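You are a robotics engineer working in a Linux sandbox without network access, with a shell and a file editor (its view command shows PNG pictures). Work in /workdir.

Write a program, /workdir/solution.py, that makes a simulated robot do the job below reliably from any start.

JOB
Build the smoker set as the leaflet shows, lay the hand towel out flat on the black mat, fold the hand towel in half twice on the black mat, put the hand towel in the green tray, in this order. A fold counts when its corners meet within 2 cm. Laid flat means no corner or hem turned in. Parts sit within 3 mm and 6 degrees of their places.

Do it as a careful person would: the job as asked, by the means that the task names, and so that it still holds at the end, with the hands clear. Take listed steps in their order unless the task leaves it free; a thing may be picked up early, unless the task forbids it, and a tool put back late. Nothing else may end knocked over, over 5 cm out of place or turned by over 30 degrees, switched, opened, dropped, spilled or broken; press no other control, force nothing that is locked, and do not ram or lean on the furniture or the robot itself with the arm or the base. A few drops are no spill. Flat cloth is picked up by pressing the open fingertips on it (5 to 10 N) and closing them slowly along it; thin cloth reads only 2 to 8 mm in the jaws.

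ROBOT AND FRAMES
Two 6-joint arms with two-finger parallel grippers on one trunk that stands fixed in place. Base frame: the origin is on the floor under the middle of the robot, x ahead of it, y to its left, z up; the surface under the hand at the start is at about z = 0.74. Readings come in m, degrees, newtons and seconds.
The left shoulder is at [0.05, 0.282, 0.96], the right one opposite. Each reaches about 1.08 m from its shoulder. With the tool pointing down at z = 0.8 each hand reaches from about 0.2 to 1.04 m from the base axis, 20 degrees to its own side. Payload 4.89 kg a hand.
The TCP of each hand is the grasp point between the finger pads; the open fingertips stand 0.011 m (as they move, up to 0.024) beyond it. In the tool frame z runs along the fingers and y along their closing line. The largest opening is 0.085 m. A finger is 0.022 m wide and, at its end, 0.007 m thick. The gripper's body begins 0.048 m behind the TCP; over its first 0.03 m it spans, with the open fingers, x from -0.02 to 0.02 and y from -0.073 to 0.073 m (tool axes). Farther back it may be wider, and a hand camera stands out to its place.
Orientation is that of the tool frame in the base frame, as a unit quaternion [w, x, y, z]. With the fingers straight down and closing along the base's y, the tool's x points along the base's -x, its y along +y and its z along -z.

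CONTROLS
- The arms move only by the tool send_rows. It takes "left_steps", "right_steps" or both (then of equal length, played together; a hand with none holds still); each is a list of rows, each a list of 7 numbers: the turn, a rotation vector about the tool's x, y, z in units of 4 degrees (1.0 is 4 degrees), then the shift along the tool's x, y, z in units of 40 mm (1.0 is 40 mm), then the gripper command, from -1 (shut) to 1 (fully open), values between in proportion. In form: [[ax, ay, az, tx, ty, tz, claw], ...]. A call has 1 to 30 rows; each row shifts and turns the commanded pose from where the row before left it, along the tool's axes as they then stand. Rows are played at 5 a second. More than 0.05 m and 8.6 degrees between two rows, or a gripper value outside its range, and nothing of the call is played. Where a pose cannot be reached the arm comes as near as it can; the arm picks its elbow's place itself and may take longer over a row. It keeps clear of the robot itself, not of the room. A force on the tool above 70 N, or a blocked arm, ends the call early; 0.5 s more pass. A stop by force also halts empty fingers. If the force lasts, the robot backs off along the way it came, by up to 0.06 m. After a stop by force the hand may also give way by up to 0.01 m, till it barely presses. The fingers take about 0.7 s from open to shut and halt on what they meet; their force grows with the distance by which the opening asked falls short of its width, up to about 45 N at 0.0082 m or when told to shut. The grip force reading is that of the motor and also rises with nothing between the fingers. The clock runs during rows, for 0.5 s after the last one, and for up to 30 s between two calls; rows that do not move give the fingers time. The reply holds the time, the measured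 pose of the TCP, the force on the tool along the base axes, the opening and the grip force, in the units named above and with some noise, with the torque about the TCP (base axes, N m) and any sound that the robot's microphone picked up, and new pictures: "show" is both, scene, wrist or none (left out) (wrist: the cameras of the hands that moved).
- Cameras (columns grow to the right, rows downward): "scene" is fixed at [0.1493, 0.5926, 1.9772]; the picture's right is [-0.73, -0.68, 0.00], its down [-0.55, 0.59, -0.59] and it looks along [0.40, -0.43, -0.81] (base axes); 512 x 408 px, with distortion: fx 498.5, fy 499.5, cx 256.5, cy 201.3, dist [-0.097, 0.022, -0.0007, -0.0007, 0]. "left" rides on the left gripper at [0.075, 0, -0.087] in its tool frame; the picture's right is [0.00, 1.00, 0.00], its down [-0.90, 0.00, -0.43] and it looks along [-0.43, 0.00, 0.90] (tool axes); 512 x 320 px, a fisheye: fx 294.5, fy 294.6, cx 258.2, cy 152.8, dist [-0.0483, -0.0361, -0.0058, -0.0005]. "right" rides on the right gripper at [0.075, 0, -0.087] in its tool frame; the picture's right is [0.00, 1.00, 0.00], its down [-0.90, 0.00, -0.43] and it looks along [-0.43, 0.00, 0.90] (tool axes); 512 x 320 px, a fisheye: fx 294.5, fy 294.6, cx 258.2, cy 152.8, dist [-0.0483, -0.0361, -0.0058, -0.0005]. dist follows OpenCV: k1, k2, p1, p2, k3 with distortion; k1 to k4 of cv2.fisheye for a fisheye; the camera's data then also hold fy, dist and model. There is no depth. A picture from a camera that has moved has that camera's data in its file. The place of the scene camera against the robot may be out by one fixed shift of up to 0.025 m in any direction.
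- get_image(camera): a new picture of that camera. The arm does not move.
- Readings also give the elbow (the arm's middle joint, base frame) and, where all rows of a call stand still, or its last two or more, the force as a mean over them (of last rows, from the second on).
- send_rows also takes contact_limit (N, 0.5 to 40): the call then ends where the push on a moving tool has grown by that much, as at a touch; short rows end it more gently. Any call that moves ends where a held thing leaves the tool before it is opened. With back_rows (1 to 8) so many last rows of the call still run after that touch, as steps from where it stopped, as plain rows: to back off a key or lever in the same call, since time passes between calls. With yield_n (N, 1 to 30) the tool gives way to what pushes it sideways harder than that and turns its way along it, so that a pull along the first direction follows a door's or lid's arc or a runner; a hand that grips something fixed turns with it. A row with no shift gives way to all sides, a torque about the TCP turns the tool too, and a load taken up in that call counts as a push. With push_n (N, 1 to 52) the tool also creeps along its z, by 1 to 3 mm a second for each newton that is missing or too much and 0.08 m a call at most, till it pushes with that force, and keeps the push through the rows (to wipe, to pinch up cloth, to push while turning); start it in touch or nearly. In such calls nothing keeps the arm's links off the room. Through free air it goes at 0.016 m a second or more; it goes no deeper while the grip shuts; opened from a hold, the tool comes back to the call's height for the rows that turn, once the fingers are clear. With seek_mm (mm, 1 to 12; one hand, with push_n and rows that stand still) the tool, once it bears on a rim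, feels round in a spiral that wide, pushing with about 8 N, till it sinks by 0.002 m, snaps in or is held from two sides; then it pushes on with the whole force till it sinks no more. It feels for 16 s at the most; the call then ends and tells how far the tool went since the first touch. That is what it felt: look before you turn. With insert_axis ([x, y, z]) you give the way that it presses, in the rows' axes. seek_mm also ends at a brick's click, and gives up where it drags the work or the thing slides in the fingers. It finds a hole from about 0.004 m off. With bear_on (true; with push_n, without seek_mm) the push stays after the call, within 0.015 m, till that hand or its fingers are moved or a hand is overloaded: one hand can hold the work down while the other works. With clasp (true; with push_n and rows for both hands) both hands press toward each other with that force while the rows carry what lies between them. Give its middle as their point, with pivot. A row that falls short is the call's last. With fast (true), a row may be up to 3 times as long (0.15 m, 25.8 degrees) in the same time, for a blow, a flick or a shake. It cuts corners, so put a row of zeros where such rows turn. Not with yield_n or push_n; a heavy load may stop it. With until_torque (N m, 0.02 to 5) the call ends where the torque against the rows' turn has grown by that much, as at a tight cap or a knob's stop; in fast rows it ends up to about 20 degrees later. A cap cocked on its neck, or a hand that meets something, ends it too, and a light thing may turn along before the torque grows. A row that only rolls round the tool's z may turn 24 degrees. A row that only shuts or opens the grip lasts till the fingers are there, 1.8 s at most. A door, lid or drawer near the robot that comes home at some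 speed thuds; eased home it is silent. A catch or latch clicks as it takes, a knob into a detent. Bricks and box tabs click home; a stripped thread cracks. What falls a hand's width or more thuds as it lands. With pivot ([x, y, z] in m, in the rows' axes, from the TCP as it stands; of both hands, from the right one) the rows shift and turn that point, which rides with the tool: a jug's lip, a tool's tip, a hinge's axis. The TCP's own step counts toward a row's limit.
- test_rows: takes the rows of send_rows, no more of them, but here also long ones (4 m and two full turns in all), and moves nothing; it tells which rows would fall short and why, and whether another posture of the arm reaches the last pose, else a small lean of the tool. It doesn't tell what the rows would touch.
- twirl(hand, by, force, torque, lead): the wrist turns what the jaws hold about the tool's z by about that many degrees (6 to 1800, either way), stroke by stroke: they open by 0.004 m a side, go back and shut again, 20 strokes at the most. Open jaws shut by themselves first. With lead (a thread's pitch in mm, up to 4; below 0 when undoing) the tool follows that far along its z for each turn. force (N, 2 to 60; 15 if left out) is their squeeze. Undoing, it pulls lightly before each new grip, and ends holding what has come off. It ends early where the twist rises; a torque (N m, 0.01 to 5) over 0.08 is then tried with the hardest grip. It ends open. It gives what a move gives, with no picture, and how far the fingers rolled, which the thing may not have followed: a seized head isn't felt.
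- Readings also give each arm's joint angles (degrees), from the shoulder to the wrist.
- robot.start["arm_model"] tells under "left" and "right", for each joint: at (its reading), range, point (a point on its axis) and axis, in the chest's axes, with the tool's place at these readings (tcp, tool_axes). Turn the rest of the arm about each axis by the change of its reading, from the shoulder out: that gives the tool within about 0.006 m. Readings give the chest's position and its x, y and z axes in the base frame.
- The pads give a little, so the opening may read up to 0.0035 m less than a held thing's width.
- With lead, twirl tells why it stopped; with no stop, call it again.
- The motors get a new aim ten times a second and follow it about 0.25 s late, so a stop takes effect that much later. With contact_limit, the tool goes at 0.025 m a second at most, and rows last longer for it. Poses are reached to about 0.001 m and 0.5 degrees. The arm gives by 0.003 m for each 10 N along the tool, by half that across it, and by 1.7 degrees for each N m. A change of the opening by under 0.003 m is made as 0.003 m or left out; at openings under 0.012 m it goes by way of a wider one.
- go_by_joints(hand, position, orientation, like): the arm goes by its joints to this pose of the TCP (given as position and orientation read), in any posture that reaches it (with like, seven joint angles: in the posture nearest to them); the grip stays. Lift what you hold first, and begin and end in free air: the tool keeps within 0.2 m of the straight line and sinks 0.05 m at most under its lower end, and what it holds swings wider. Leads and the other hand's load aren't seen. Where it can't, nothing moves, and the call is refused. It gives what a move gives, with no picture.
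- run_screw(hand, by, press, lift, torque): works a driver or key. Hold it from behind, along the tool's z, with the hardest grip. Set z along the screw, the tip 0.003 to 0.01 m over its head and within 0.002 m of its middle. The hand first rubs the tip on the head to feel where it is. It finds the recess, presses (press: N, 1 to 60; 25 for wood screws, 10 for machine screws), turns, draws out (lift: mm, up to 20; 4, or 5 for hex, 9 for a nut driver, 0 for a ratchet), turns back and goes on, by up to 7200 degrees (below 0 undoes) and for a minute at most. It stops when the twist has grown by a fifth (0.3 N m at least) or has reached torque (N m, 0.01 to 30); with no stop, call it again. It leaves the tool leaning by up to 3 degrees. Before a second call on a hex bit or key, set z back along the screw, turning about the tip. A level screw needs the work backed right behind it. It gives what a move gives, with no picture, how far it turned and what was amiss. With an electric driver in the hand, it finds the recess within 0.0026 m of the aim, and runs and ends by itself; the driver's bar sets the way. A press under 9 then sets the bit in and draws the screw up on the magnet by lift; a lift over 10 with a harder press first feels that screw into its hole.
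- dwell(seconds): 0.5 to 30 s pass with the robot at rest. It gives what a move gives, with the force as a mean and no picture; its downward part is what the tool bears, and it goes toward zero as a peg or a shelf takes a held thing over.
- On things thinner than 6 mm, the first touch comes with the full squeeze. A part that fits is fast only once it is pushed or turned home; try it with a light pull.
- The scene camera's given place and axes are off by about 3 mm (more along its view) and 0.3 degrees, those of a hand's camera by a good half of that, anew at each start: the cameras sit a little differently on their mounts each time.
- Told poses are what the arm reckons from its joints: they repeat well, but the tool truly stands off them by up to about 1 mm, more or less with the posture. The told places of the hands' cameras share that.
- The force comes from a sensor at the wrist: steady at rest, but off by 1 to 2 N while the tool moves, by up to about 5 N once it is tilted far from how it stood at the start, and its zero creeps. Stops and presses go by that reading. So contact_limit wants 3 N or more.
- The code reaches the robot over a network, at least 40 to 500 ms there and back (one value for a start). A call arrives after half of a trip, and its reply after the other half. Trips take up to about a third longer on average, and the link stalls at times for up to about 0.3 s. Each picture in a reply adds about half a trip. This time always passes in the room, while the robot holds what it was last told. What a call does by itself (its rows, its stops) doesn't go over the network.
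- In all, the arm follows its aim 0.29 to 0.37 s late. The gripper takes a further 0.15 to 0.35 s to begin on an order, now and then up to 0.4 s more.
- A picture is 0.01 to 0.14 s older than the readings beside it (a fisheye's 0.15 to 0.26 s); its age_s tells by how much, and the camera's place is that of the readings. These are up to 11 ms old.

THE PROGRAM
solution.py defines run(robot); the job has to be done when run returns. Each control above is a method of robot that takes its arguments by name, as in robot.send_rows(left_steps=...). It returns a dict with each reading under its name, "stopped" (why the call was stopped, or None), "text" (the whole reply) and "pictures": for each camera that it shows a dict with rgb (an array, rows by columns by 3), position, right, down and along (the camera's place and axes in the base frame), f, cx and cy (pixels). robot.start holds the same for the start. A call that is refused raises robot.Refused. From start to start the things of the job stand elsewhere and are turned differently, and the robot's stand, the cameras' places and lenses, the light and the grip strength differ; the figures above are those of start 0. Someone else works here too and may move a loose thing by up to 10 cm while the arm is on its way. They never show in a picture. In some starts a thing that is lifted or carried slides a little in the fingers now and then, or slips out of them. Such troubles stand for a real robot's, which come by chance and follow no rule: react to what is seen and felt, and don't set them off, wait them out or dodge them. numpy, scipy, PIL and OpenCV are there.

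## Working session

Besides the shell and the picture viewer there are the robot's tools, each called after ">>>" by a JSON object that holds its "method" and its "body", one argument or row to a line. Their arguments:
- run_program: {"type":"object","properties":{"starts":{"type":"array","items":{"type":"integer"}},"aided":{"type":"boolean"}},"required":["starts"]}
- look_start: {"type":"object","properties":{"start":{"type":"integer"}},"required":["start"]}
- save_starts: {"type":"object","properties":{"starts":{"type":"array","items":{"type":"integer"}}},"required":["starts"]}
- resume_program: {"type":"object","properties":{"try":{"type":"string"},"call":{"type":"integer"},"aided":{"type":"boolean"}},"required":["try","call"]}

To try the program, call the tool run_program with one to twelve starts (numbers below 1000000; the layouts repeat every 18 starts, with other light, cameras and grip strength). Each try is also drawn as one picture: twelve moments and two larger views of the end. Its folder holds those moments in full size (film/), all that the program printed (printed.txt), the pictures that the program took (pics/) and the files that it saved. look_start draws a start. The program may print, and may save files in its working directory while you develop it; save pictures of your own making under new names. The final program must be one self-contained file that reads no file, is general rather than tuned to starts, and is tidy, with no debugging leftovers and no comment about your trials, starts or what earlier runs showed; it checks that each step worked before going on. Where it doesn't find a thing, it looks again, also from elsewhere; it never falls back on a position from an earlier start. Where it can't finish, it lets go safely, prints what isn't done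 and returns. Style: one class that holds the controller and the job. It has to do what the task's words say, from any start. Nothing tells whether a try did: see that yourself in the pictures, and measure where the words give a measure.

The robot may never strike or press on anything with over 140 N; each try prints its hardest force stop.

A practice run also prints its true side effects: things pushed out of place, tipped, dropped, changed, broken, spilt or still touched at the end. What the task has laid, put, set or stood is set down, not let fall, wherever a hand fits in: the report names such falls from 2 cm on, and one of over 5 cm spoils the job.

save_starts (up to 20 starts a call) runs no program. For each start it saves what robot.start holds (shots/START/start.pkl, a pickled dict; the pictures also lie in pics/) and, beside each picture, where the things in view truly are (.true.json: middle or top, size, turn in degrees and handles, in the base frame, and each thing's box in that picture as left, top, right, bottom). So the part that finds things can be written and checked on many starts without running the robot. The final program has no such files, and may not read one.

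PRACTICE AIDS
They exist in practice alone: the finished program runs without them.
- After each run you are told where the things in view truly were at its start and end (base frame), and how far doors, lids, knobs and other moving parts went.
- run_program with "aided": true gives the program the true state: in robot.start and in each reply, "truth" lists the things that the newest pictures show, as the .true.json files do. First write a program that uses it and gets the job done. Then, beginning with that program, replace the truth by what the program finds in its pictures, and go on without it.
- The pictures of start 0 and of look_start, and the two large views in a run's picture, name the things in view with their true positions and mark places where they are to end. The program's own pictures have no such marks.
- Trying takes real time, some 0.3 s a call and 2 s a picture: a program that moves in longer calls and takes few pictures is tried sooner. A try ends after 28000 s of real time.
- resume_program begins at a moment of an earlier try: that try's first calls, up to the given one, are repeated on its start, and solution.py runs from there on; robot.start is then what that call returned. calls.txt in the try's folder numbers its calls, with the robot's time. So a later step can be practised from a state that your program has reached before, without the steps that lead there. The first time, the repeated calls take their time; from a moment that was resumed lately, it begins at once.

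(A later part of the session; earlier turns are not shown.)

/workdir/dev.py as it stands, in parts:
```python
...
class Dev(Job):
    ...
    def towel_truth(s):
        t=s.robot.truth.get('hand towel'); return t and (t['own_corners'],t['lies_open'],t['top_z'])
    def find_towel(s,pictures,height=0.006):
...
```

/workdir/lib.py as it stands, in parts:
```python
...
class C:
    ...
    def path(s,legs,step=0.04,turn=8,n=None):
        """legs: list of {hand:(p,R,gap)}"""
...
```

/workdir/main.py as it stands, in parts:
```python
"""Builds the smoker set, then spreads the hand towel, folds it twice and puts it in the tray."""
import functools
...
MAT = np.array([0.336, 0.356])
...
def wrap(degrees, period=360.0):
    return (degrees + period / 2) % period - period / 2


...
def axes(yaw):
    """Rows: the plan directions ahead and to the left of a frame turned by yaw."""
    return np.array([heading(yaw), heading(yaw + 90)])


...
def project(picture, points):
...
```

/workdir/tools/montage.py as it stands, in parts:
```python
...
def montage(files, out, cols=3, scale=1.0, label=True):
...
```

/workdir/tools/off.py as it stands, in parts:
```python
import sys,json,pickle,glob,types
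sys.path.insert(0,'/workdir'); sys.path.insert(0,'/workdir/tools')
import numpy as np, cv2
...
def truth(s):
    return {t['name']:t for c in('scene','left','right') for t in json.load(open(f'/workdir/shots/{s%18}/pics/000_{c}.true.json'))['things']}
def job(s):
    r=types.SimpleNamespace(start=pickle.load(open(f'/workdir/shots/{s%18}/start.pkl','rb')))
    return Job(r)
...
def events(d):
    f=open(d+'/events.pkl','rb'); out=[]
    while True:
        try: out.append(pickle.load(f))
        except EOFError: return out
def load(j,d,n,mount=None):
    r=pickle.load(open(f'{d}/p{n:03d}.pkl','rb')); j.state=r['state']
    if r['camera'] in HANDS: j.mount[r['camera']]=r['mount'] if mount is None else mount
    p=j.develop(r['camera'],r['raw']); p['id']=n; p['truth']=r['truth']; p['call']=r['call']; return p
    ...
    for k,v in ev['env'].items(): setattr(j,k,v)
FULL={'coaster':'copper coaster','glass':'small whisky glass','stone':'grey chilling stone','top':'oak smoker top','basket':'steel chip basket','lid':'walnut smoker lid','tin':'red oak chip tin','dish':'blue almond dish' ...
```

```bash
cd /workdir && cat > tools/tlog.py <<'EOF'
import sys,re,ast,numpy as np
for d in sys.argv[1:]:
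    print('==',d); t=0
    for l in open(d+'/log.txt'):
        m=re.match(r' #\d+ t ([\d.]+)',l)
        if m: t=float(m[1])
        if l.startswith('TOWEL pics'):
            a=re.match(r"TOWEL pics (\[.*?\]) area ([\d.]+) (\w+) (\{.*\}) TRUE (.*)",l)
            sh=ast.literal_eval(a[4]); tr=ast.literal_eval(a[5])
            s=''
            if tr:
                c=np.array(tr[0]); D=np.linalg.norm(c[:,None,:2]-c[None,:,:2],axis=-1)*1000
                s='open %.2f top %.0f d01 %.0f d12 %.0f d23 %.0f d30 %.0f d02 %.0f d13 %.0f'%(tr[1],(tr[2]-.74)*1000,D[0,1],D[1,2],D[2,3],D[3,0],D[0,2],D[1,3])
            print(' t%3.0f'%t,a[1],a[2],a[3][0],'c',np.round(sh['centre'],3),'yaw %.0f'%sh['yaw'],'sz',np.round(np.array(sh['size'])*1000).astype(int),'mis %.0f cg %.0f'%(sh['misfit']*1000,sh['corner_gap']*1000),'|',s)
        elif l.startswith(('PINCH','NOT','STEP','Runtime')): print('     ',l.strip()[:120])
EOF
python3 tools/tlog.py runs/007_start{0,1,5,6,7,9} | grep -v PINCH
```

```text
== runs/007_start0
 t 17 [12, 13] 0.45 T c [0.685 0.347] yaw 19 sz [189 170] mis 23 cg 28 | open 0.41 top 65 d01 99 d12 90 d23 168 d30 78 d02 158 d13 149
 t 47 [15, 16] 0.93 T c [0.728 0.096] yaw -25 sz [269 266] mis 50 cg 70 | open 0.86 top 32 d01 237 d12 273 d23 220 d30 198 d02 398 d13 224
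 t 84 [19, 20] 1.05 T c [0.755 0.045] yaw 1 sz [266 276] mis 5 cg 3 | open 0.98 top 22 d01 265 d12 274 d23 272 d30 273 d02 383 d13 384
 t111 [23, 24] 0.55 T c [0.684 0.044] yaw 1 sz [137 277] mis 4 cg 4 | open 0.52 top 23 d01 5 d12 278 d23 12 d30 271 d02 276 d13 273
 t145 [26, 27] 0.34 T c [0.678 0.09 ] yaw -4 sz [138 175] mis 24 cg 34 | open 0.33 top 41 d01 13 d12 133 d23 141 d30 20 d02 121 d13 13
 t185 [29, 30] 0.32 T c [0.922 0.386] yaw -17 sz [173 137] mis 32 cg 36 | open 0.30 top 52 d01 124 d12 65 d23 122 d30 58 d02 65 d13 182
== runs/007_start1
 t 14 [12, 13] 0.38 T c [0.524 0.38 ] yaw -0 sz [154 182] mis 22 cg 30 | open 0.35 top 55 d01 102 d12 62 d23 153 d30 32 d02 142 d13 124
 t 48 [15, 16] 0.63 T c [0.664 0.038] yaw 4 sz [175 261] mis 27 cg 37 | open 0.58 top 33 d01 151 d12 203 d23 117 d30 203 d02 280 d13 198
 t 91 [19, 20] 0.43 T c [0.56  0.081] yaw -1 sz [108 370] mis 54 cg 92 | open 0.41 top 39 d01 259 d12 258 d23 251 d30 249 d02 387 d13 13
 t126 [23, 24] 0.54 T c [0.575 0.094] yaw -38 sz [136 329] mis 56 cg 76 | open 0.50 top 24 d01 266 d12 252 d23 248 d30 273 d02 389 d13 8
 t153 [26, 27] 0.38 T c [0.599 0.053] yaw 5 sz [175 177] mis 61 cg 44 | open 0.36 top 41 d01 245 d12 194 d23 232 d30 265 d02 187 d13 40
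 t186 [30, 31] 0.41 T c [0.584 0.059] yaw -6 sz [179 199] mis 74 cg 104 | open 0.40 top 39 d01 219 d12 192 d23 242 d30 240 d02 246 d13 50
 t224 [34, 35] 0.46 T c [0.543 0.118] yaw -3 sz [120 319] mis 59 cg 84 | open 0.42 top 39 d01 157 d12 179 d23 258 d30 244 d02 329 d13 156
 t252 [37, 38] 0.73 T c [0.591 0.075] yaw 9 sz [226 255] mis 50 cg 59 | open 0.67 top 33 d01 126 d12 186 d23 272 d30 264 d02 300 d13 266
 t284 [41, 42] 1.03 T c [0.606 0.05 ] yaw 0 sz [260 276] mis 10 cg 2 | open 0.95 top 24 d01 268 d12 258 d23 273 d30 274 d02 381 d13 378
 t320 [45, 46] 1.05 T c [0.611 0.042] yaw -2 sz [269 275] mis 11 cg 14 | open 0.97 top 25 d01 276 d12 250 d23 272 d30 275 d02 373 d13 386
 t353 [49, 50] 1.10 T c [0.6   0.046] yaw -2 sz [274 280] mis 5 cg 6 | open 1.00 top 13 d01 276 d12 273 d23 276 d30 277 d02 387 d13 393
 t385 [53, 54] 1.06 T c [0.613 0.052] yaw -0 sz [267 278] mis 6 cg 7 | open 0.98 top 10 d01 271 d12 268 d23 276 d30 275 d02 378 d13 393
 t410 [57, 58] 0.55 T c [0.547 0.055] yaw -0 sz [136 281] mis 4 cg 6 | open 0.52 top 21 d01 277 d12 7 d23 267 d30 15 d02 270 d13 274
 t436 [60, 61] 0.29 T c [0.547 0.128] yaw 1 sz [135 150] mis 6 cg 9 | open 0.28 top 36 d01 13 d12 10 d23 20 d30 14 d02 21 d13 11
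 t473 [63, 64] 0.30 T c [0.796 0.358] yaw 14 sz [146 142] mis 15 cg 16 | open 0.29 top 39 d01 39 d12 11 d23 40 d30 10 d02 43 d13 33
== runs/007_start5
 t 13 [12, 13] 0.45 T c [0.597 0.377] yaw 10 sz [200 173] mis 37 cg 52 | open 0.41 top 66 d01 113 d12 46 d23 251 d30 173 d02 142 d13 251
 t 45 [15, 16] 0.62 T c [0.674 0.092] yaw 38 sz [187 258] mis 50 cg 71 | open 0.58 top 57 d01 257 d12 38 d23 265 d30 255 d02 281 d13 276
 t 79 [19, 20] 0.97 T c [0.637 0.104] yaw 20 sz [262 257] mis 21 cg 12 | open 0.87 top 31 d01 254 d12 243 d23 271 d30 267 d02 385 d13 346
 t 91 [23, 24] 0.97 T c [0.635 0.103] yaw 21 sz [265 256] mis 34 cg 16 | open 0.87 top 31 d01 254 d12 243 d23 271 d30 267 d02 385 d13 346
 t105 [27, 28] 0.98 T c [0.628 0.101] yaw 19 sz [280 259] mis 74 cg 34 | open 0.87 top 31 d01 254 d12 243 d23 271 d30 267 d02 385 d13 346
 t119 [31, 32] 0.96 T c [0.633 0.104] yaw 22 sz [265 255] mis 41 cg 16 | open 0.87 top 31 d01 254 d12 243 d23 271 d30 267 d02 385 d13 346
 t131 [35, 36] 0.96 T c [0.635 0.106] yaw 21 sz [261 255] mis 26 cg 14 | open 0.87 top 31 d01 254 d12 243 d23 271 d30 267 d02 385 d13 346
 t144 [39, 40] 0.98 F c [0.625 0.102] yaw 19 sz [283 257] mis 51 cg 38 | open 0.87 top 31 d01 254 d12 243 d23 271 d30 267 d02 385 d13 346
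 t146 [41, 42] 0.96 T c [0.635 0.106] yaw 22 sz [259 256] mis 26 cg 11 | open 0.87 top 31 d01 254 d12 243 d23 271 d30 267 d02 385 d13 346
 t161 [45, 46] 0.98 F c [0.625 0.102] yaw 19 sz [284 257] mis 56 cg 37 | open 0.87 top 31 d01 254 d12 243 d23 271 d30 267 d02 385 d13 346
 t163 [47, 48] 0.97 T c [0.634 0.105] yaw 20 sz [263 256] mis 44 cg 15 | open 0.87 top 31 d01 254 d12 243 d23 271 d30 267 d02 385 d13 346
 t176 [51, 52] 0.99 T c [0.619 0.109] yaw 5 sz [314 251] mis 59 cg 46 | open 0.87 top 31 d01 254 d12 243 d23 271 d30 267 d02 385 d13 346
 t189 [55, 56] 0.97 T c [0.627 0.102] yaw 20 sz [279 255] mis 39 cg 31 | open 0.87 top 31 d01 254 d12 243 d23 271 d30 267 d02 385 d13 346
 t204 [59, 60] 0.93 F c [0.634 0.106] yaw 21 sz [260 253] mis 25 cg 11 | open 0.87 top 31 d01 254 d12 243 d23 271 d30 267 d02 385 d13 346
 t205 [61, 62] 0.97 T c [0.634 0.106] yaw 20 sz [262 257] mis 58 cg 15 | open 0.87 top 31 d01 254 d12 243 d23 271 d30 267 d02 385 d13 346
 t220 [65, 66] 0.88 F c [0.637 0.101] yaw 21 sz [260 242] mis 48 cg 12 | open 0.87 top 31 d01 254 d12 243 d23 271 d30 267 d02 385 d13 346
 t222 [67, 68] 0.98 F c [0.633 0.107] yaw 18 sz [266 263] mis 103 cg 22 | open 0.87 top 31 d01 254 d12 243 d23 271 d30 267 d02 385 d13 346
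 t223 [69, 70] 0.97 T c [0.634 0.107] yaw 21 sz [261 256] mis 25 cg 12 | open 0.87 top 31 d01 254 d12 243 d23 271 d30 267 d02 385 d13 346
 t236 [73, 74] 0.84 F c [0.639 0.096] yaw 21 sz [259 230] mis 56 cg 10 | open 0.87 top 31 d01 254 d12 243 d23 271 d30 267 d02 385 d13 346
 t238 [75, 76] 0.99 F c [0.634 0.107] yaw 18 sz [265 263] mis 106 cg 21 | open 0.87 top 31 d01 254 d12 243 d23 271 d30 267 d02 385 d13 346
 t239 [77, 78] 0.99 F c [0.633 0.108] yaw 17 sz [267 264] mis 103 cg 24 | open 0.87 top 31 d01 254 d12 243 d23 271 d30 267 d02 385 d13 346
 t241 [79, 80] 0.99 F c [0.634 0.108] yaw 17 sz [267 265] mis 102 cg 25 | open 0.87 top 31 d01 254 d12 243 d23 271 d30 267 d02 385 d13 346
 t242 [81, 82] 0.99 F c [0.633 0.109] yaw 16 sz [268 267] mis 96 cg 27 | open 0.87 top 31 d01 254 d12 243 d23 271 d30 267 d02 385 d13 346
 t243 [83, 84] 0.99 F c [0.634 0.109] yaw 16 sz [266 268] mis 101 cg 27 | open 0.87 top 31 d01 254 d12 243 d23 271 d30 267 d02 385 d13 346
      RuntimeError: the towel would not lie flat on the mat
== runs/007_start6
 t 15 [12, 13] 0.40 T c [0.498 0.342] yaw -17 sz [155 193] mis 26 cg 33 | open 0.36 top 61 d01 103 d12 66 d23 161 d30 32 d02 150 d13 125
 t 46 [15, 16] 0.75 T c [0.654 0.035] yaw 4 sz [194 277] mis 29 cg 39 | open 0.71 top 31 d01 156 d12 271 d23 163 d30 192 d02 336 d13 203
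 t 87 [19, 20] 1.08 T c [0.617 0.044] yaw -0 sz [270 279] mis 8 cg 4 | open 1.00 top 18 d01 269 d12 272 d23 276 d30 276 d02 390 d13 383
 t121 [23, 24] 1.09 T c [0.601 0.045] yaw 0 sz [272 280] mis 4 cg 6 | open 1.00 top 15 d01 273 d12 278 d23 270 d30 277 d02 382 d13 395
 t150 [27, 28] 1.08 T c [0.615 0.039] yaw -0 sz [270 280] mis 5 cg 5 | open 0.99 top 10 d01 275 d12 277 d23 276 d30 272 d02 392 d13 386
 t184 [31, 32] 0.96 T c [0.61  0.045] yaw 1 sz [247 274] mis 11 cg 13 | open 0.89 top 36 d01 238 d12 273 d23 252 d30 276 d02 367 d13 369
 t224 [35, 36] 1.09 T c [0.613 0.042] yaw 0 sz [272 280] mis 2 cg 3 | open 1.00 top 14 d01 277 d12 275 d23 273 d30 276 d02 390 d13 388
 t261 [39, 40] 1.10 T c [0.614 0.044] yaw 0 sz [273 280] mis 2 cg 3 | open 1.00 top 14 d01 276 d12 275 d23 272 d30 278 d02 391 d13 387
 t296 [43, 44] 1.10 T c [0.603 0.05 ] yaw 3 sz [273 281] mis 3 cg 4 | open 1.00 top 15 d01 273 d12 276 d23 273 d30 275 d02 386 d13 391
 t331 [47, 48] 1.03 T c [0.606 0.04 ] yaw 0 sz [258 279] mis 6 cg 8 | open 0.93 top 27 d01 273 d12 252 d23 273 d30 251 d02 371 d13 372
 t358 [51, 52] 0.55 T c [0.543 0.041] yaw -1 sz [135 280] mis 2 cg 3 | open 0.51 top 20 d01 276 d12 6 d23 277 d30 5 d02 278 d13 275
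 t389 [54, 55] 0.35 T c [0.54  0.086] yaw -4 sz [138 176] mis 26 cg 33 | open 0.33 top 35 d01 1 d12 7 d23 135 d30 132 d02 5 d13 130
 t430 [57, 58] 0.28 T c [0.774 0.354] yaw -2 sz [124 158] mis 19 cg 18 | open 0.28 top 58 d01 65 d12 132 d23 36 d30 106 d02 70 d13 166
== runs/007_start7
 t 14 [12, 13] 0.32 T c [0.515 0.326] yaw 8 sz [144 165] mis 25 cg 34 | open 0.30 top 57 d01 116 d12 44 d23 142 d30 13 d02 142 d13 120
 t 42 [15, 16] 0.75 T c [0.634 0.05 ] yaw -32 sz [258 217] mis 60 cg 85 | open 0.70 top 33 d01 202 d12 253 d23 192 d30 184 d02 373 d13 155
 t 76 [19, 20] 1.08 T c [0.614 0.037] yaw -0 sz [277 273] mis 4 cg 4 | open 0.99 top 12 d01 271 d12 273 d23 275 d30 276 d02 390 d13 384
 t108 [23, 24] 1.03 T c [0.609 0.043] yaw 0 sz [262 275] mis 5 cg 4 | open 0.95 top 25 d01 269 d12 272 d23 260 d30 275 d02 382 d13 379
 t130 [27, 28] 0.59 T c [0.532 0.042] yaw 1 sz [151 274] mis 3 cg 4 | open 0.56 top 25 d01 42 d12 277 d23 28 d30 273 d02 276 d13 278
 t156 [30, 31] 0.30 T c [0.53  0.106] yaw -0 sz [151 139] mis 6 cg 9 | open 0.30 top 42 d01 43 d12 12 d23 33 d30 20 d02 33 d13 38
 t190 [33, 34] 0.29 T c [0.753 0.354] yaw 3 sz [130 152] mis 27 cg 18 | open 0.27 top 50 d01 93 d12 78 d23 20 d30 20 d02 19 d13 97
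== runs/007_start9
 t 18 [12, 13] 0.39 T c [0.628 0.392] yaw 16 sz [154 182] mis 25 cg 25 | open 0.36 top 67 d01 106 d12 63 d23 152 d30 39 d02 145 d13 128
 t 54 [15, 16] 0.64 T c [0.696 0.079] yaw -9 sz [197 264] mis 59 cg 83 | open 0.60 top 38 d01 173 d12 228 d23 199 d30 170 d02 359 d13 132
 t 90 [19, 20] 0.82 T c [0.711 0.013] yaw 1 sz [262 228] mis 42 cg 60 | open 0.76 top 41 d01 170 d12 193 d23 226 d30 266 d02 353 d13 216
 t130 [23, 24] 1.04 T c [0.708 0.042] yaw -1 sz [265 276] mis 12 cg 4 | open 0.97 top 27 d01 273 d12 269 d23 272 d30 273 d02 384 d13 385
 t171 [27, 28] 1.04 T c [0.707 0.047] yaw 1 sz [265 275] mis 5 cg 6 | open 0.95 top 24 d01 253 d12 273 d23 269 d30 274 d02 374 d13 382
 t203 [31, 32] 0.55 T c [0.639 0.046] yaw 1 sz [138 277] mis 3 cg 5 | open 0.51 top 23 d01 7 d12 278 d23 8 d30 272 d02 272 d13 278
 t237 [34, 35] 0.35 T c [0.633 0.093] yaw -2 sz [139 177] mis 26 cg 34 | open 0.33 top 41 d01 16 d12 137 d23 142 d30 20 d02 122 d13 7
 t274 [37, 38] 0.28 T c [0.922 0.343] yaw -35 sz [150 145] mis 37 cg 44 | open 0.29 top 58 d01 92 d12 24 d23 127 d30 59 d02 68 d13 151
```

```bash
cd /workdir && for s in 10 12 14 16 7 1; do python3 tools/tlog.py runs/007_start$s | (head -1; tail -7) | cut -c1-170; done; ls runs/007_start0 | grep -v "^p[0-9]"; ls *.py tools; grep -n "STEP\|VAR" runs/007_start*/log.txt | head -5
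```

```text
== runs/007_start10
== runs/007_start12
== runs/007_start14
== runs/007_start16
== runs/007_start7
== runs/007_start1
calls.txt
events.pkl
film
film.png
log.txt
pics
printed.txt
solution.py
dev.py
lib.py
main.py
solution.py

tools:
crop.py
dry.py
geo.py
montage.py
off.py
t1.py
t2.py
t3.py
t4.py
t5.py
t6.py
t7.py
t8.py
t9.py
tlog.py
runs/007_start0/log.txt:14:VARIANT 0.008 0.03 0.023 1
runs/007_start1/log.txt:14:VARIANT 0.012 0.04 0.03 1
runs/007_start10/log.txt:14:VARIANT 0.012 0.04 0.03 -1
runs/007_start12/log.txt:14:VARIANT 0.008 0.03 0.023 -1
runs/007_start14/log.txt:14:VARIANT 0.008 0.03 0.023 -1
```

```bash
cd /workdir && cat runs/007_start0/solution.py; for s in 10 12 14 16 ; do grep VARIANT runs/007_start$s/log.txt; python3 tools/tlog.py runs/007_start$s > /tmp/o.txt; tail -7 /tmp/o.txt | cut -c1-170; done; grep VARIANT runs/007_start{6,7,9}/log.txt; grep PINCH runs/007_start{0,1,6,7,9}/log.txt | awk -F: '{a[$1]=a[$1] " | " $2} END{for(k in a) print k, substr(a[k],length(a[k])-170)}'
```

```text
import sys; sys.path.insert(0,'/workdir')
from dev import *
def run(robot):
    j=Dev(robot)
    try:
        j.survey(); j.keep('survey'); log('ENV',r3(j.mat),j.mat_yaw,j.table_near,j.table_left,j.tray)
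        v=int(round(robot.start['left_position'][0]*1e4))
        j.inset,j.fold_gap,j.short=[(0.008,0.03,0.023),(0.012,0.04,0.03)][v%2]
        j.tray_inset=0.012; side=[-1,1][v//2%2]
        log('VARIANT',j.inset,j.fold_gap,j.short,side)
        towel,shape=j.spread_towel(j.on_mat(-0.07,0.3)); log('FLAT')
        log('FOLD1',j.fold_over(towel,shape,-heading(shape['yaw']),HANDS,0.004))
        towel=j.look_at_towel(shape['centre']-0.06*heading(shape['yaw']),0.009); shape=j.towel_rectangle(towel)
        log('FOLD2',j.fold_over(towel,shape,heading(shape['yaw']+90),['left'],0.008))
        towel=j.look_at_towel(shape['centre']+0.06*heading(shape['yaw']+90),0.014); shape=j.towel_rectangle(towel)
        log('TRAY',j.put_in_tray(towel,shape,side*heading(shape['yaw']+90)))
        j.look_at_towel(j.tray[:2],0.016)
    except Exception:
        log(traceback.format_exc())
VARIANT 0.012 0.04 0.03 -1
 t243 [39, 40] 1.00 T c [ 0.607 -0.005] yaw 1 sz [253 278] mis 5 cg 7 | open 0.92 top 27 d01 270 d12 242 d23 275 d30 252 d02 359 d13 376
      PINCH ['left', 'right'] -> ['left', 'right'] [0.0088, 0.008]
 t267 [43, 44] 0.59 T c [ 0.534 -0.005] yaw 1 sz [147 280] mis 6 cg 7 | open 0.55 top 21 d01 278 d12 24 d23 274 d30 27 d02 273 d13 282
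      PINCH ['left'] -> ['left'] [0.0083]
 t294 [46, 47] 0.30 T c [0.532 0.063] yaw 1 sz [146 143] mis 5 cg 7 | open 0.29 top 35 d01 7 d12 21 d23 17 d30 28 d02 26 d13 25
      PINCH ['left'] -> ['left'] [0.0083]
 t326 [49, 50] 0.30 T c [0.762 0.315] yaw -2 sz [146 144] mis 11 cg 13 | open 0.28 top 43 d01 28 d12 23 d23 7 d30 27 d02 34 d13 21
VARIANT 0.008 0.03 0.023 -1
 t164 [27, 28] 1.03 T c [0.645 0.043] yaw -1 sz [257 278] mis 4 cg 2 | open 0.95 top 23 d01 275 d12 261 d23 275 d30 263 d02 377 d13 383
      PINCH ['left', 'right'] -> ['left', 'right'] [0.0052, 0.0056]
 t190 [31, 32] 0.55 T c [0.575 0.044] yaw -1 sz [136 280] mis 4 cg 3 | open 0.51 top 19 d01 277 d12 9 d23 274 d30 16 d02 277 d13 275
      PINCH ['left'] -> ['left'] [0.0032]
 t222 [34, 35] 0.36 T c [0.572 0.084] yaw -3 sz [135 192] mis 28 cg 40 | open 0.34 top 34 d01 167 d12 167 d23 13 d30 17 d02 4 d13 161
      PINCH ['left'] -> ['left'] [0.0032]
 t257 [37, 38] 0.28 T c [0.853 0.339] yaw -20 sz [128 155] mis 18 cg 21 | open 0.29 top 67 d01 46 d12 138 d23 85 d30 125 d02 93 d13 166
VARIANT 0.008 0.03 0.023 -1
      NOT THERE pic 38
      PINCH ['left', 'right'] -> [] [0.0304, 0.0304]
 t226 [39, 40] 1.04 T c [ 0.805 -0.059] yaw 0 sz [264 276] mis 5 cg 2 | open 0.99 top 20 d01 276 d12 275 d23 267 d30 277 d02 389 d13 385
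      PINCH ['left'] -> ['left'] [0.0029]
 t258 [42, 43] 0.49 T c [0.804 0.002] yaw 0 sz [261 131] mis 7 cg 3 | open 0.48 top 34 d01 266 d12 10 d23 213 d30 173 d02 274 d13 211
      PINCH ['left'] -> ['left'] [0.0043]
 t292 [45, 46] 0.27 T c [0.986 0.266] yaw 16 sz [116 173] mis 27 cg 35 | open 0.28 top 53 d01 100 d12 73 d23 183 d30 13 d02 171 d13 112
VARIANT 0.008 0.03 0.023 -1
 t117 [22, 23] 0.98 T c [0.614 0.444] yaw 1 sz [250 274] mis 9 cg 3 | open 0.92 top 24 d01 276 d12 257 d23 277 d30 237 d02 365 d13 376
      PINCH ['left', 'right'] -> ['left', 'right'] [0.0024, 0.0036]
 t146 [26, 27] 0.51 T c [0.55  0.441] yaw 1 sz [126 278] mis 10 cg 2 | open 0.49 top 26 d01 274 d12 15 d23 269 d30 8 d02 275 d13 268
      PINCH ['left'] -> ['left'] [0.0031]
 t176 [29, 30] 0.33 T c [0.543 0.483] yaw -5 sz [134 178] mis 29 cg 40 | open 0.33 top 35 d01 157 d12 152 d23 5 d30 14 d02 11 d13 155
      PINCH ['left'] -> [] [0.0]
 t209 [32, 33] 0.37 T c [0.541 0.484] yaw -4 sz [139 192] mis 29 cg 34 | open 0.34 top 34 d01 170 d12 164 d23 4 d30 15 d02 14 d13 168
runs/007_start6/log.txt:VARIANT 0.008 0.03 0.023 -1
runs/007_start7/log.txt:VARIANT 0.012 0.04 0.03 1
runs/007_start9/log.txt:VARIANT 0.008 0.03 0.023 1
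runs/007_start1/log.txt left', 'right'] [0.0064, 0.0029] | PINCH ['left', 'right'] -> ['left', 'right'] [0.0044, 0.004] | PINCH ['left'] -> ['left'] [0.0079] | PINCH ['left'] -> ['left'] [0.0064]
runs/007_start9/log.txt left', 'right'] [0.0044, 0.006] | PINCH ['left', 'right'] -> ['left', 'right'] [0.0064, 0.0044] | PINCH ['left'] -> ['left'] [0.0052] | PINCH ['left'] -> ['left'] [0.0056]
runs/007_start7/log.txt 'left', 'right'] [0.0068, 0.0052] | PINCH ['left', 'right'] -> ['left', 'right'] [0.0048, 0.004] | PINCH ['left'] -> ['left'] [0.006] | PINCH ['left'] -> ['left'] [0.0052]
runs/007_start6/log.txt left', 'right'] [0.0035, 0.0047] | PINCH ['left', 'right'] -> ['left', 'right'] [0.0073, 0.004] | PINCH ['left'] -> ['left'] [0.0032] | PINCH ['left'] -> ['left'] [0.0027]
runs/007_start0/log.txt eft', 'right'] [0.0036, 0.0039] | PINCH ['left', 'right'] -> ['left', 'right'] [0.0036, 0.0039] | PINCH ['left'] -> ['left'] [0.0028] | PINCH ['left'] -> ['left'] [0.0076]
```

```bash
cd /workdir && cat tools/montage.py | head -30; cat > tools/tv.py <<'EOF'
import sys; sys.path.insert(0,'/workdir/tools')
from off import *
# usage: out dir:pic,pic dir:pic ...   crops round the towel
out=sys.argv[1]; ims=[]
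for a in sys.argv[2:]:
    d,ns=a.split(':'); d='runs/'+d; j=job(0)
    for n in ns.split(','):
        r=pickle.load(open(f'{d}/p{int(n):03d}.pkl','rb')); p=load(j,d,int(n)); t=r['truth'].get('hand towel')
        im=np.asarray(r['raw']['rgb'])[...,::-1].copy()
        if t:
            c=project(p,np.array(t['centre'])); h=int(max(60,np.abs(project(p,np.array(t['corners']))-c).max()+20))
            M=np.array([[150/h,0,150-c[0]*150/h],[0,150/h,150-c[1]*150/h]]); im=cv2.warpAffine(im,M,(300,300),flags=cv2.INTER_CUBIC)
            for i,q in enumerate(project(p,np.array(t['own_corners']))): cv2.circle(im,tuple((M@[*q,1]).round().astype(int).tolist()),2,[(0,0,255),(0,200,0),(255,0,0),(255,0,255)][i],-1)
        else: im=cv2.resize(im,(300,300))
        cv2.putText(im,d[5:]+' %s'%n,(3,14),0,0.45,(0,255,255),1); ims.append(im)
C=min(5,len(ims)); ims+=[np.zeros_like(ims[0])]*(-len(ims)%C)
cv2.imwrite(out,np.vstack([np.hstack(ims[i:i+C]) for i in range(0,len(ims),C)]))
EOF
python3 tools/tv.py /tmp/a.png 007_start10:39,43,46,47,49 007_start1:53,57,60,61,63 007_start7:23,27,30,31,33
```

```text
import sys, cv2, numpy as np
def montage(files, out, cols=3, scale=1.0, label=True):
    ims=[]
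    for f in files:
        im=cv2.imread(f) if isinstance(f,str) else f
        if scale!=1: im=cv2.resize(im,None,fx=scale,fy=scale,interpolation=cv2.INTER_CUBIC if scale>1 else cv2.INTER_AREA)
        if label and isinstance(f,str):
            im=im.copy(); t='/'.join(f.split('/')[-3:])
            cv2.putText(im,t,(3,12),0,0.4,(0,255,255),1)
        ims.append(im)
    h=max(i.shape[0] for i in ims); w=max(i.shape[1] for i in ims)
    rows=(len(ims)+cols-1)//cols
    M=np.zeros((rows*h,cols*w,3),np.uint8)
    for k,i in enumerate(ims):
        M[(k//cols)*h:(k//cols)*h+i.shape[0],(k%cols)*w:(k%cols)*w+i.shape[1]]=i
    cv2.imwrite(out,M)
if __name__=='__main__':
    montage(sys.argv[4:],sys.argv[1],int(sys.argv[2]),float(sys.argv[3]))Traceback (most recent call last):
  File "/workdir/tools/tv.py", line 8, in <module>
    r=pickle.load(open(f'{d}/p{int(n):03d}.pkl','rb')); p=load(j,d,int(n)); t=r['truth'].get('hand towel')
                                                          ~~~~^^^^^^^^^^^^
  File "/workdir/tools/off.py", line 28, in load
    p=j.develop(r['camera'],r['raw']); p['id']=n; p['truth']=r['truth']; p['call']=r['call']; return p
  File "/workdir/main.py", line 337, in develop
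    picture["position"] += frame @ self.mount[camera]
                           ~~~~~~^~~~~~~~~~~~~~~~~~~~
ValueError: matmul: Input operand 1 has a mismatch in its core dimension 0, with gufunc signature (n?,k),(k,m?)->(n?,m?) (size 6 is different from 3)
```

View /tmp/a.png

```text
The path /tmp/a.png does not exist. Please provide a valid path.
```

```bash
cd /workdir && sed -i "s/j.mount\[r\['camera'\]\]=r\['mount'\] if mount is None else mount/j.mount[r['camera']]=r['mount'][:3] if mount is None else mount/" tools/off.py && python3 tools/tv.py /tmp/a.png 007_start10:39,43,46,47,49 007_start1:53,57,60,61,63 007_start7:23,27,30,31,33
```

```text
(no output)
```

View /tmp/a.png

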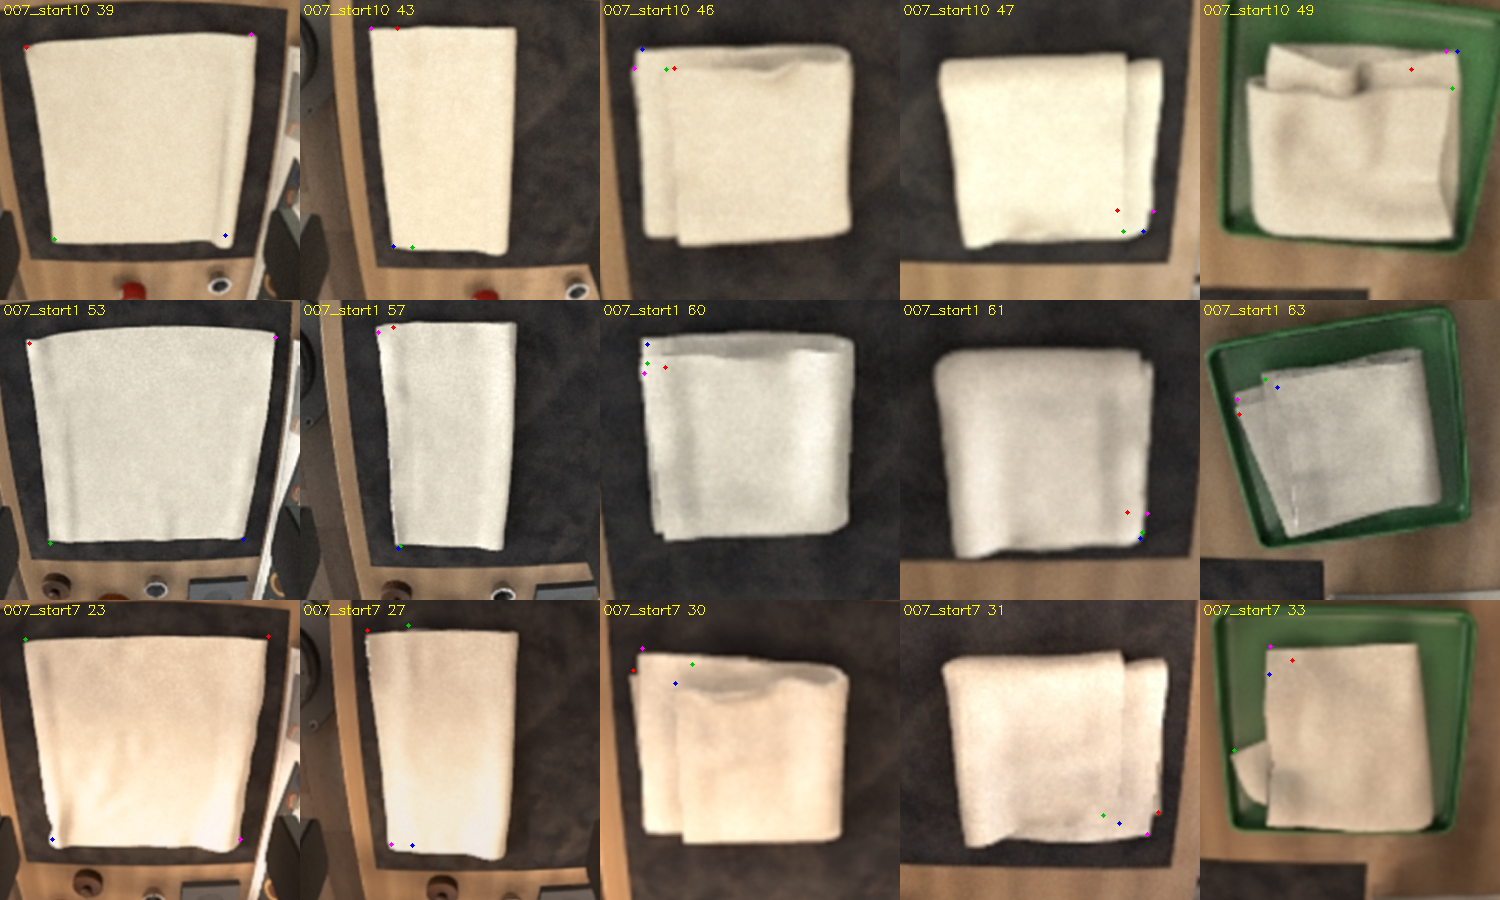

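```bash
cd /workdir && cat > tools/lay.py <<'EOF'
import sys; sys.path.insert(0,'/workdir/tools')
from off import *
ims=[]
for s in range(18):
    T=truth(s); m=np.array(T['black mat']['top'][:2]); my=wrap(T['black mat']['yaw'],90)
    im=np.full((190,380,3),255,np.uint8)
    def px(p): p=np.asarray(p)[...,:2]-m; return np.stack([160-p[...,1]*330,115-p[...,0]*330],-1).round().astype(np.int32)
    def rect(c,yaw,sz,col): cv2.polylines(im,[px(np.array(c[:2])+np.array([(1,1),(1,-1),(-1,-1),(-1,1)])*np.array(sz[:2])/2@axes(yaw))],True,col,1)
    rect(m,my,MAT,(0,0,0)); rect(m,my,(0.277,0.277),(200,200,200))
    for n,t in T.items():
        if n=='slate serving board': rect(t['centre'],t['yaw'],t['size'],(255,0,0))
        elif n=='green tray': rect(t['centre'],t['yaw'],t['size'],(0,160,0))
        elif n=='hand towel': cv2.polylines(im,[px(np.array(t['corners']))],True,(0,160,200),1)
        elif n in FULL.values(): cv2.circle(im,tuple(px(t['centre']).tolist()),int(t['size'][0]*165),(0,0,200),1)
    cv2.line(im,tuple(px(m+[0.173,0.135]).tolist()),tuple(px(m+[0.173,-0.285]).tolist()),(200,0,200),1)
    b=T['slate serving board']
    cv2.putText(im,'%d  mat %.2f %.2f  b %.0f'%(s,*m,b['yaw']),(3,12),0,0.4,(0,0,0),1); cv2.rectangle(im,(0,0),(379,189),(128,128,128),1); ims.append(im)
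montage(ims,'/tmp/a.png',4)
EOF
python3 tools/lay.py
```

```text
(no output)
```

View /tmp/a.png

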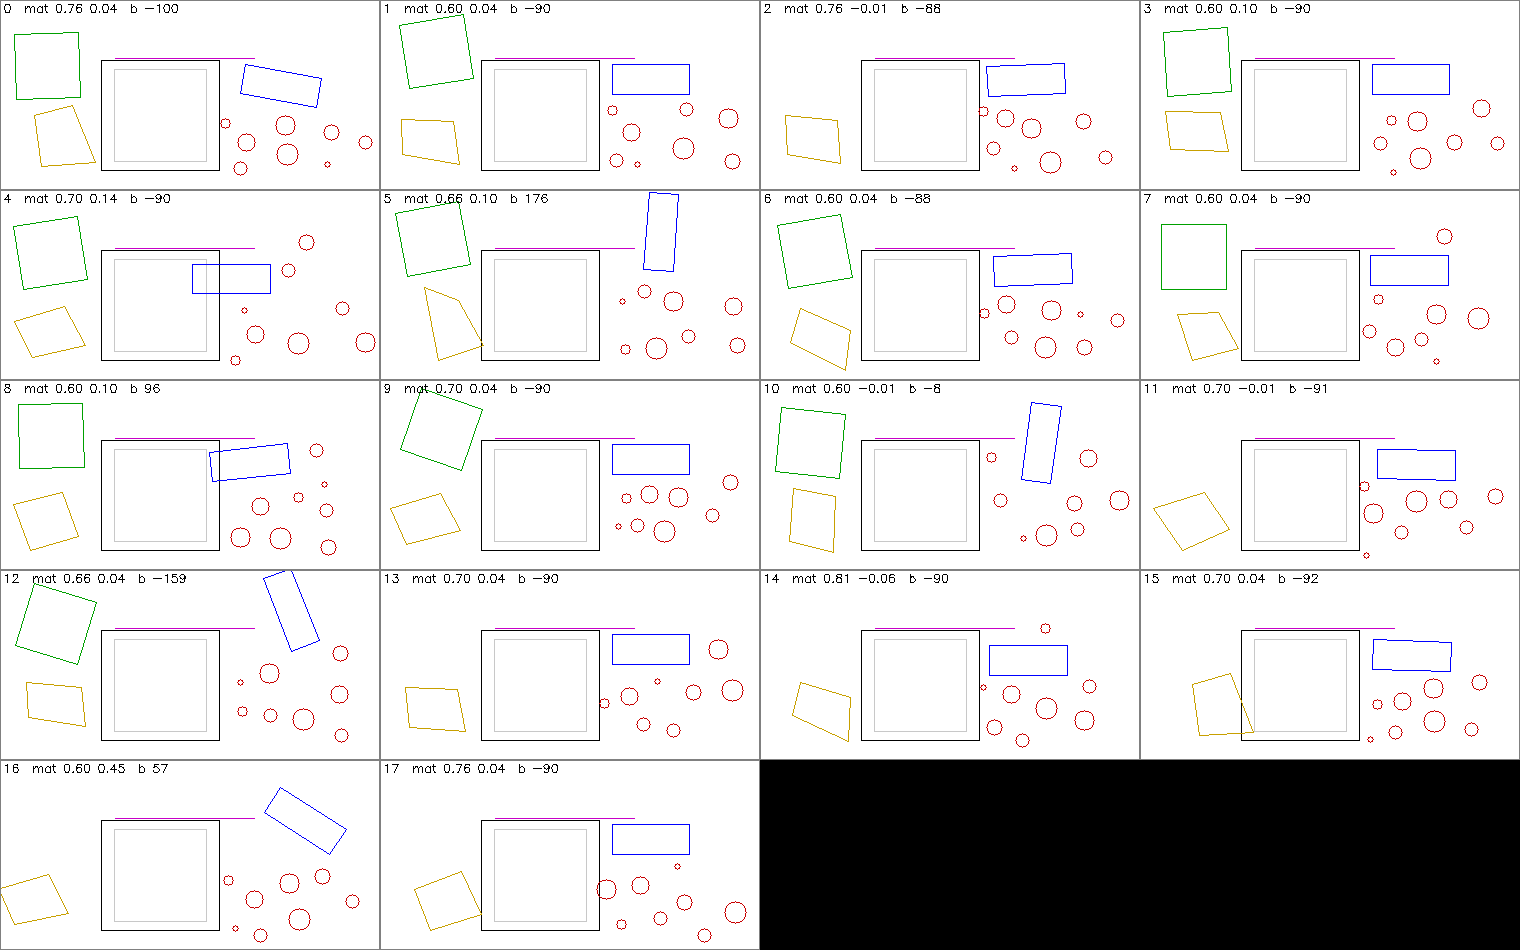

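```bash
cd /workdir && cat > /tmp/q.py <<'EOF'
import sys; sys.path.insert(0,'/workdir/tools')
from off import *
np.set_printoptions(linewidth=200,suppress=True)
for s in (0,6,9,12,16,1,7,10):
    ev=[e for e in events(f'runs/007_start{s}') if e['tag']=='towel']
    m=ev[0]['env']['mat']; C=[(np.array(e['truth']['hand towel']['own_corners'])-[*m,0.742])*1000 for e in ev[-4:]]
    a=C[0]; far=np.argsort(-a[:,0])[:2]; near=np.argsort(a[:,0])[:2]; far=far[np.argsort(-a[far,1])]; near=near[np.argsort(-a[near,1])]
    o=[*far,*near]
    print(s,'(farL farR nearL nearR)')
    for c in C[:3]: print('   ',' | '.join('%4.0f %4.0f %2.0f'%tuple(c[i]) for i in o))
EOF
python3 /tmp/q.py; grep -h "MEASURE stone\|DEPTH stone" runs/009_start{0,1,4,8,10,13,14}/log.txt | cut -c1-220
```

```text
0 (farL farR nearL nearR)
     132  141  4 |  142 -132  3 | -133  136  4 | -130 -138  8
    -135  135 19 | -138 -136 15 | -130  137  3 | -127 -141  5
    -140  121  9 | -136  141 17 | -130  130  3 | -171    4  4
6 (farL farR nearL nearR)
     120  134  3 |  119 -139  3 | -132  134 10 | -132 -139 13
    -132  135 14 | -136 -141 15 | -126  137  5 | -131 -140  6
    -131  128  7 | -130  129 13 | -125  131  3 | -168    3  3
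9 (farL farR nearL nearR)
     121  142  3 |  135 -132  3 | -132  142 13 | -134 -132 11
    -136  137 21 | -134 -134 18 | -132  144  7 | -126 -134  4
    -141  126 12 | -135  144 16 | -131  138  6 | -171    8  6
12 (farL farR nearL nearR)
     127  139  5 |  122 -136  3 | -136  139 11 | -139 -136 11
    -147  140 17 | -148 -134 17 | -131  142  4 | -139 -134  4
    -148  134 11 | -135  137 16 | -131  136  3 | -178  -24  1
16 (farL farR nearL nearR)
     134  145  4 |  142 -132  3 | -103  139  3 | -115 -137  3
    -110  133 14 | -109 -136 17 | -115  139  3 | -124 -135  3
    -102  129 13 | -107  128 19 | -114  136  3 | -167  -12  3
1 (farL farR nearL nearR)
     145  140  4 |  133 -136  3 | -130  136  3 | -135 -136  8
    -132  143 11 | -128 -124 18 | -117  146  3 | -127 -132  6
    -130  132  8 | -126  152 10 | -116  134  3 | -126  142 18
7 (farL farR nearL nearR)
     137  144  4 |  133 -132  4 | -132  139  7 | -127 -132  5
    -155  139  9 | -148 -134  3 | -113  142  3 | -120 -134  3
    -156  122  4 | -148  140  9 | -113  126  3 | -123  120 25
10 (farL farR nearL nearR)
     124  148  3 |  117 -128  3 | -128  136 13 | -125 -134  3
    -148  144  3 | -140 -130 10 | -121  142  3 | -117 -136  3
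    -149  126  3 | -142  140  8 | -121  125  3 | -124  130 23
MEASURE stone pic 28 True [0.605, -0.4623, 0.74, 79.625] moved [-0.5, 0.4] free [0.7, -0.1, -3.5] 0.57 TRUE ([0.605, -0.462], 0.74, -10.0, 0)
DEPTH stone [0.0, 0.0] 14.5 70.0 [-0.4, 0.0, 2.0] [0.0, -0.11, 0.02]
MEASURE stone pic 30 False [0.8431, -0.3213, 0.7619, -99.475] moved [0.0, 0.0] free [1.7, 0.0, 3.5] 0.08 TRUE ([0.868, -0.322], 0.868, 0.0, 0)
MEASURE stone pic 28 True [0.4553, -0.2493, 0.74, 76.25] moved [0.9, 0.0] free [0.4, 1.0, -3.5] 0.62 TRUE ([0.455, -0.248], 0.74, -104.0, 0)
DEPTH stone [0.0, 0.0] 15.5 70.0 [-0.1, 0.5, 0.7] [-0.02, -0.09, 0.0]
MEASURE stone pic 30 False [0.7148, -0.2935, 0.7622, -89.825] moved [0.0, 0.0] free [1.7, -1.7, 3.5] 0.05 TRUE ([0.743, -0.293], 0.868, -180.0, 1)
MEASURE stone pic 21 True [0.6913, -0.11, 0.74, 10.375] moved [2.5, 1.5] free [0.7, 0.0, -3.5] 0.55 TRUE ([0.691, -0.111], 0.74, 100.0, 0)
DEPTH stone [0.0, 0.0] 44.94 70.0 [-0.5, -1.2, 0.7] [0.17, -0.05, -0.06]
MEASURE stone pic 23 True [0.7846, -0.0704, 0.7638, -82.95] moved [-1.3, -0.9] free [-0.2, 0.1, 1.5] 0.57 TRUE ([0.784, -0.07], 0.765, 98.0, 1)
MEASURE stone pic 21 True [0.6385, -0.4039, 0.74, 1.125] moved [-0.7, -0.1] free [0.0, 0.0, 0.0] 0.53 TRUE ([0.637, -0.403], 0.74, 1.0, 0)
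DEPTH stone [0.0, 0.0] 31.25 70.0 [0.1, -0.2, 0.6] [0.02, 0.06, 0.01]
MEASURE stone pic 23 True [0.696, -0.1761, 0.7799, -89.55] moved [-3.9, -1.2] free [0.6, -0.1, -3.5] 0.51 TRUE ([0.698, -0.176], 0.765, 1.0, 1)
MEASURE stone pic 21 True [0.4765, -0.3164, 0.74, -0.75] moved [1.0, -0.5] free [-0.1, -0.9, -3.5] 0.50 TRUE ([0.476, -0.317], 0.74, 0.0, 0)
DEPTH stone [0.0, 0.0] 40.19 70.0 [0.8, -0.4, -0.1] [0.04, 0.1, -0.01]
MEASURE stone pic 23 True [0.7647, -0.3697, 0.7617, 9.85] moved [-0.3, 0.3] free [0.9, -0.1, -3.5] 0.63 TRUE ([0.764, -0.37], 0.764, 99.0, 0)
MEASURE stone pic 21 True [0.7177, -0.3105, 0.74, -3.75] moved [-0.5, 1.5] free [0.4, 0.0, -1.2] 0.48 TRUE ([0.716, -0.311], 0.74, -93.0, 0)
DEPTH stone [0.0, 0.0] 19.0 70.0 [0.0, 0.4, 0.7] [-0.04, -0.02, 0.0]
MEASURE stone pic 23 False [0.8151, -0.2917, 0.7622, -89.7] moved [0.0, 0.0] free [-0.4, -1.7, 3.5] 0.03 TRUE ([0.841, -0.292], 0.868, -90.0, 0)
MEASURE stone pic 21 True [0.7998, -0.2468, 0.74, 17.375] moved [1.8, 3.0] free [0.2, 0.1, -1.2] 0.59 TRUE ([0.799, -0.247], 0.74, -73.0, 4)
DEPTH stone [0.0, 0.0] 14.83 70.0 [-0.2, 0.9, 1.0] [-0.04, -0.05, 0.02]
MEASURE stone pic 23 False [0.8788, -0.3821, 0.7666, -90.4] moved [0.0, 0.0] free [-0.5, -1.4, 3.5] 0.04 TRUE ([0.904, -0.381], 0.873, -90.0, 5)
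```

```bash
cd /workdir && for s in 4 8 10 13; do grep -B6 "DEPTH stone" runs/009_start$s/log.txt | grep -v "pic right\|HELDPIC" | cut -c1-260; done; grep -h "^DEPTH" runs/009_start*/log.txt | awk '{a[$2]=a[$2] " " $5} END{for(k in a) print k, a[k]}'
```

```text
 #52 t 101.4 12  r [0.7854, -0.0699, 0.8887] F[-0.2, -0.2, -0.3] g0.024   rt7
HELD stone [6.75, 5.25, -17.19] 0.27 0.2
 #54 t 103.5 5  r [0.7991, -0.0693, 0.8804] F[-0.5, -0.2, -0.4] g0.024   rt4
 #55 t 107.8 30 {'contact_limit': 4} r [0.799, -0.0694, 0.8511] F[-0.5, -1.2, 0.7] g0.024 stopped in row 18 (right hand): the force on the tool changed by as much as was asked; the commanded pose now lies on the row's line, as far along as  {'stopped in row 18
DEPTH stone [0.0, 0.0] 44.94 70.0 [-0.5, -1.2, 0.7] [0.17, -0.05, -0.06]
 #60 t 102.0 18  r [0.7, -0.1755, 0.9043] F[0.2, -0.4, 0.1] g0.0239   rt8
HELD stone [6.62, 7.25, -17.5] 0.26 0.24
 #62 t 103.5 3  r [0.6998, -0.1754, 0.8941] F[0.5, -0.2, -0.5] g0.0239   rt2
 #63 t 109.1 30 {'contact_limit': 4} r [0.6992, -0.1744, 0.8516] F[0.1, -0.2, 0.6] g0.0239 stopped in row 25 (right hand): the force on the tool changed by as much as was asked; the commanded pose now lies on the row's line, as far along as  {'stopped in row 2
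DEPTH stone [0.0, 0.0] 31.25 70.0 [0.1, -0.2, 0.6] [0.02, 0.06, 0.01]
 #58 t 105.7 19  r [0.7658, -0.3715, 0.8841] F[-0.3, 0.2, 0.1] g0.024   rt9
HELD stone [4.12, 7.75, -17.5] 0.25 0.11
 #60 t 107.5 4  r [0.7763, -0.3719, 0.882] F[0.6, -0.5, -0.5] g0.024   rt3
 #61 t 112.1 30 {'contact_limit': 4} r [0.7767, -0.3719, 0.8475] F[0.8, -0.4, -0.1] g0.024 stopped in row 20 (right hand): the force on the tool changed by as much as was asked; the commanded pose now lies on the row's line, as far along as  {'stopped in row 2
DEPTH stone [0.0, 0.0] 40.19 70.0 [0.8, -0.4, -0.1] [0.04, 0.1, -0.01]
 #52 t 100.7 11  r [0.8147, -0.2916, 0.8869] F[0.0, -0.3, -0.5] g0.024   rt5
HELD stone [-2.88, 4.75, 18.75] 0.16 0.07
 #54 t 102.7 4  r [0.8148, -0.2917, 0.8767] F[-0.2, 0.0, 0.1] g0.024   rt3
 #55 t 109.6 30 {'contact_limit': 4} r [0.8159, -0.2913, 0.8216] F[0.0, 0.4, 0.7] g0.024 stopped in row 30 (right hand): the force on the tool changed by as much as was asked; the commanded pose now lies on the row's line, as far along as  {'stopped in row 30 
DEPTH stone [0.0, 0.0] 19.0 70.0 [0.0, 0.4, 0.7] [-0.04, -0.02, 0.0]
coaster  -0.2 -5.28 -3.21 -0.1 0.4 0.3 -1.89 -4.76 -2.83 0.16 -0.4 0.4
dish  0.58 1.37 -1.91
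tin  -0.1 -4.78 -4.39
basket  -0.8 -0.9 9.14 -3.06
lid  -0.0 0.1 5.04 4.23
stone  14.5 15.5 40.19 15.4 15.4 19.0 14.83 17.31 13.8 44.94 31.25
glass  1.1 6.48 10.31 10.41 10.31 3.91 1.0 0.8 0.9 7.46 16.46 16.26 16.15 15.96 16.05 9.53 9.03 9.43 9.63 9.33 1.1 17.75 17.95 18.14 17.35 17.44
top  0.1 -0.1 -6.48
```

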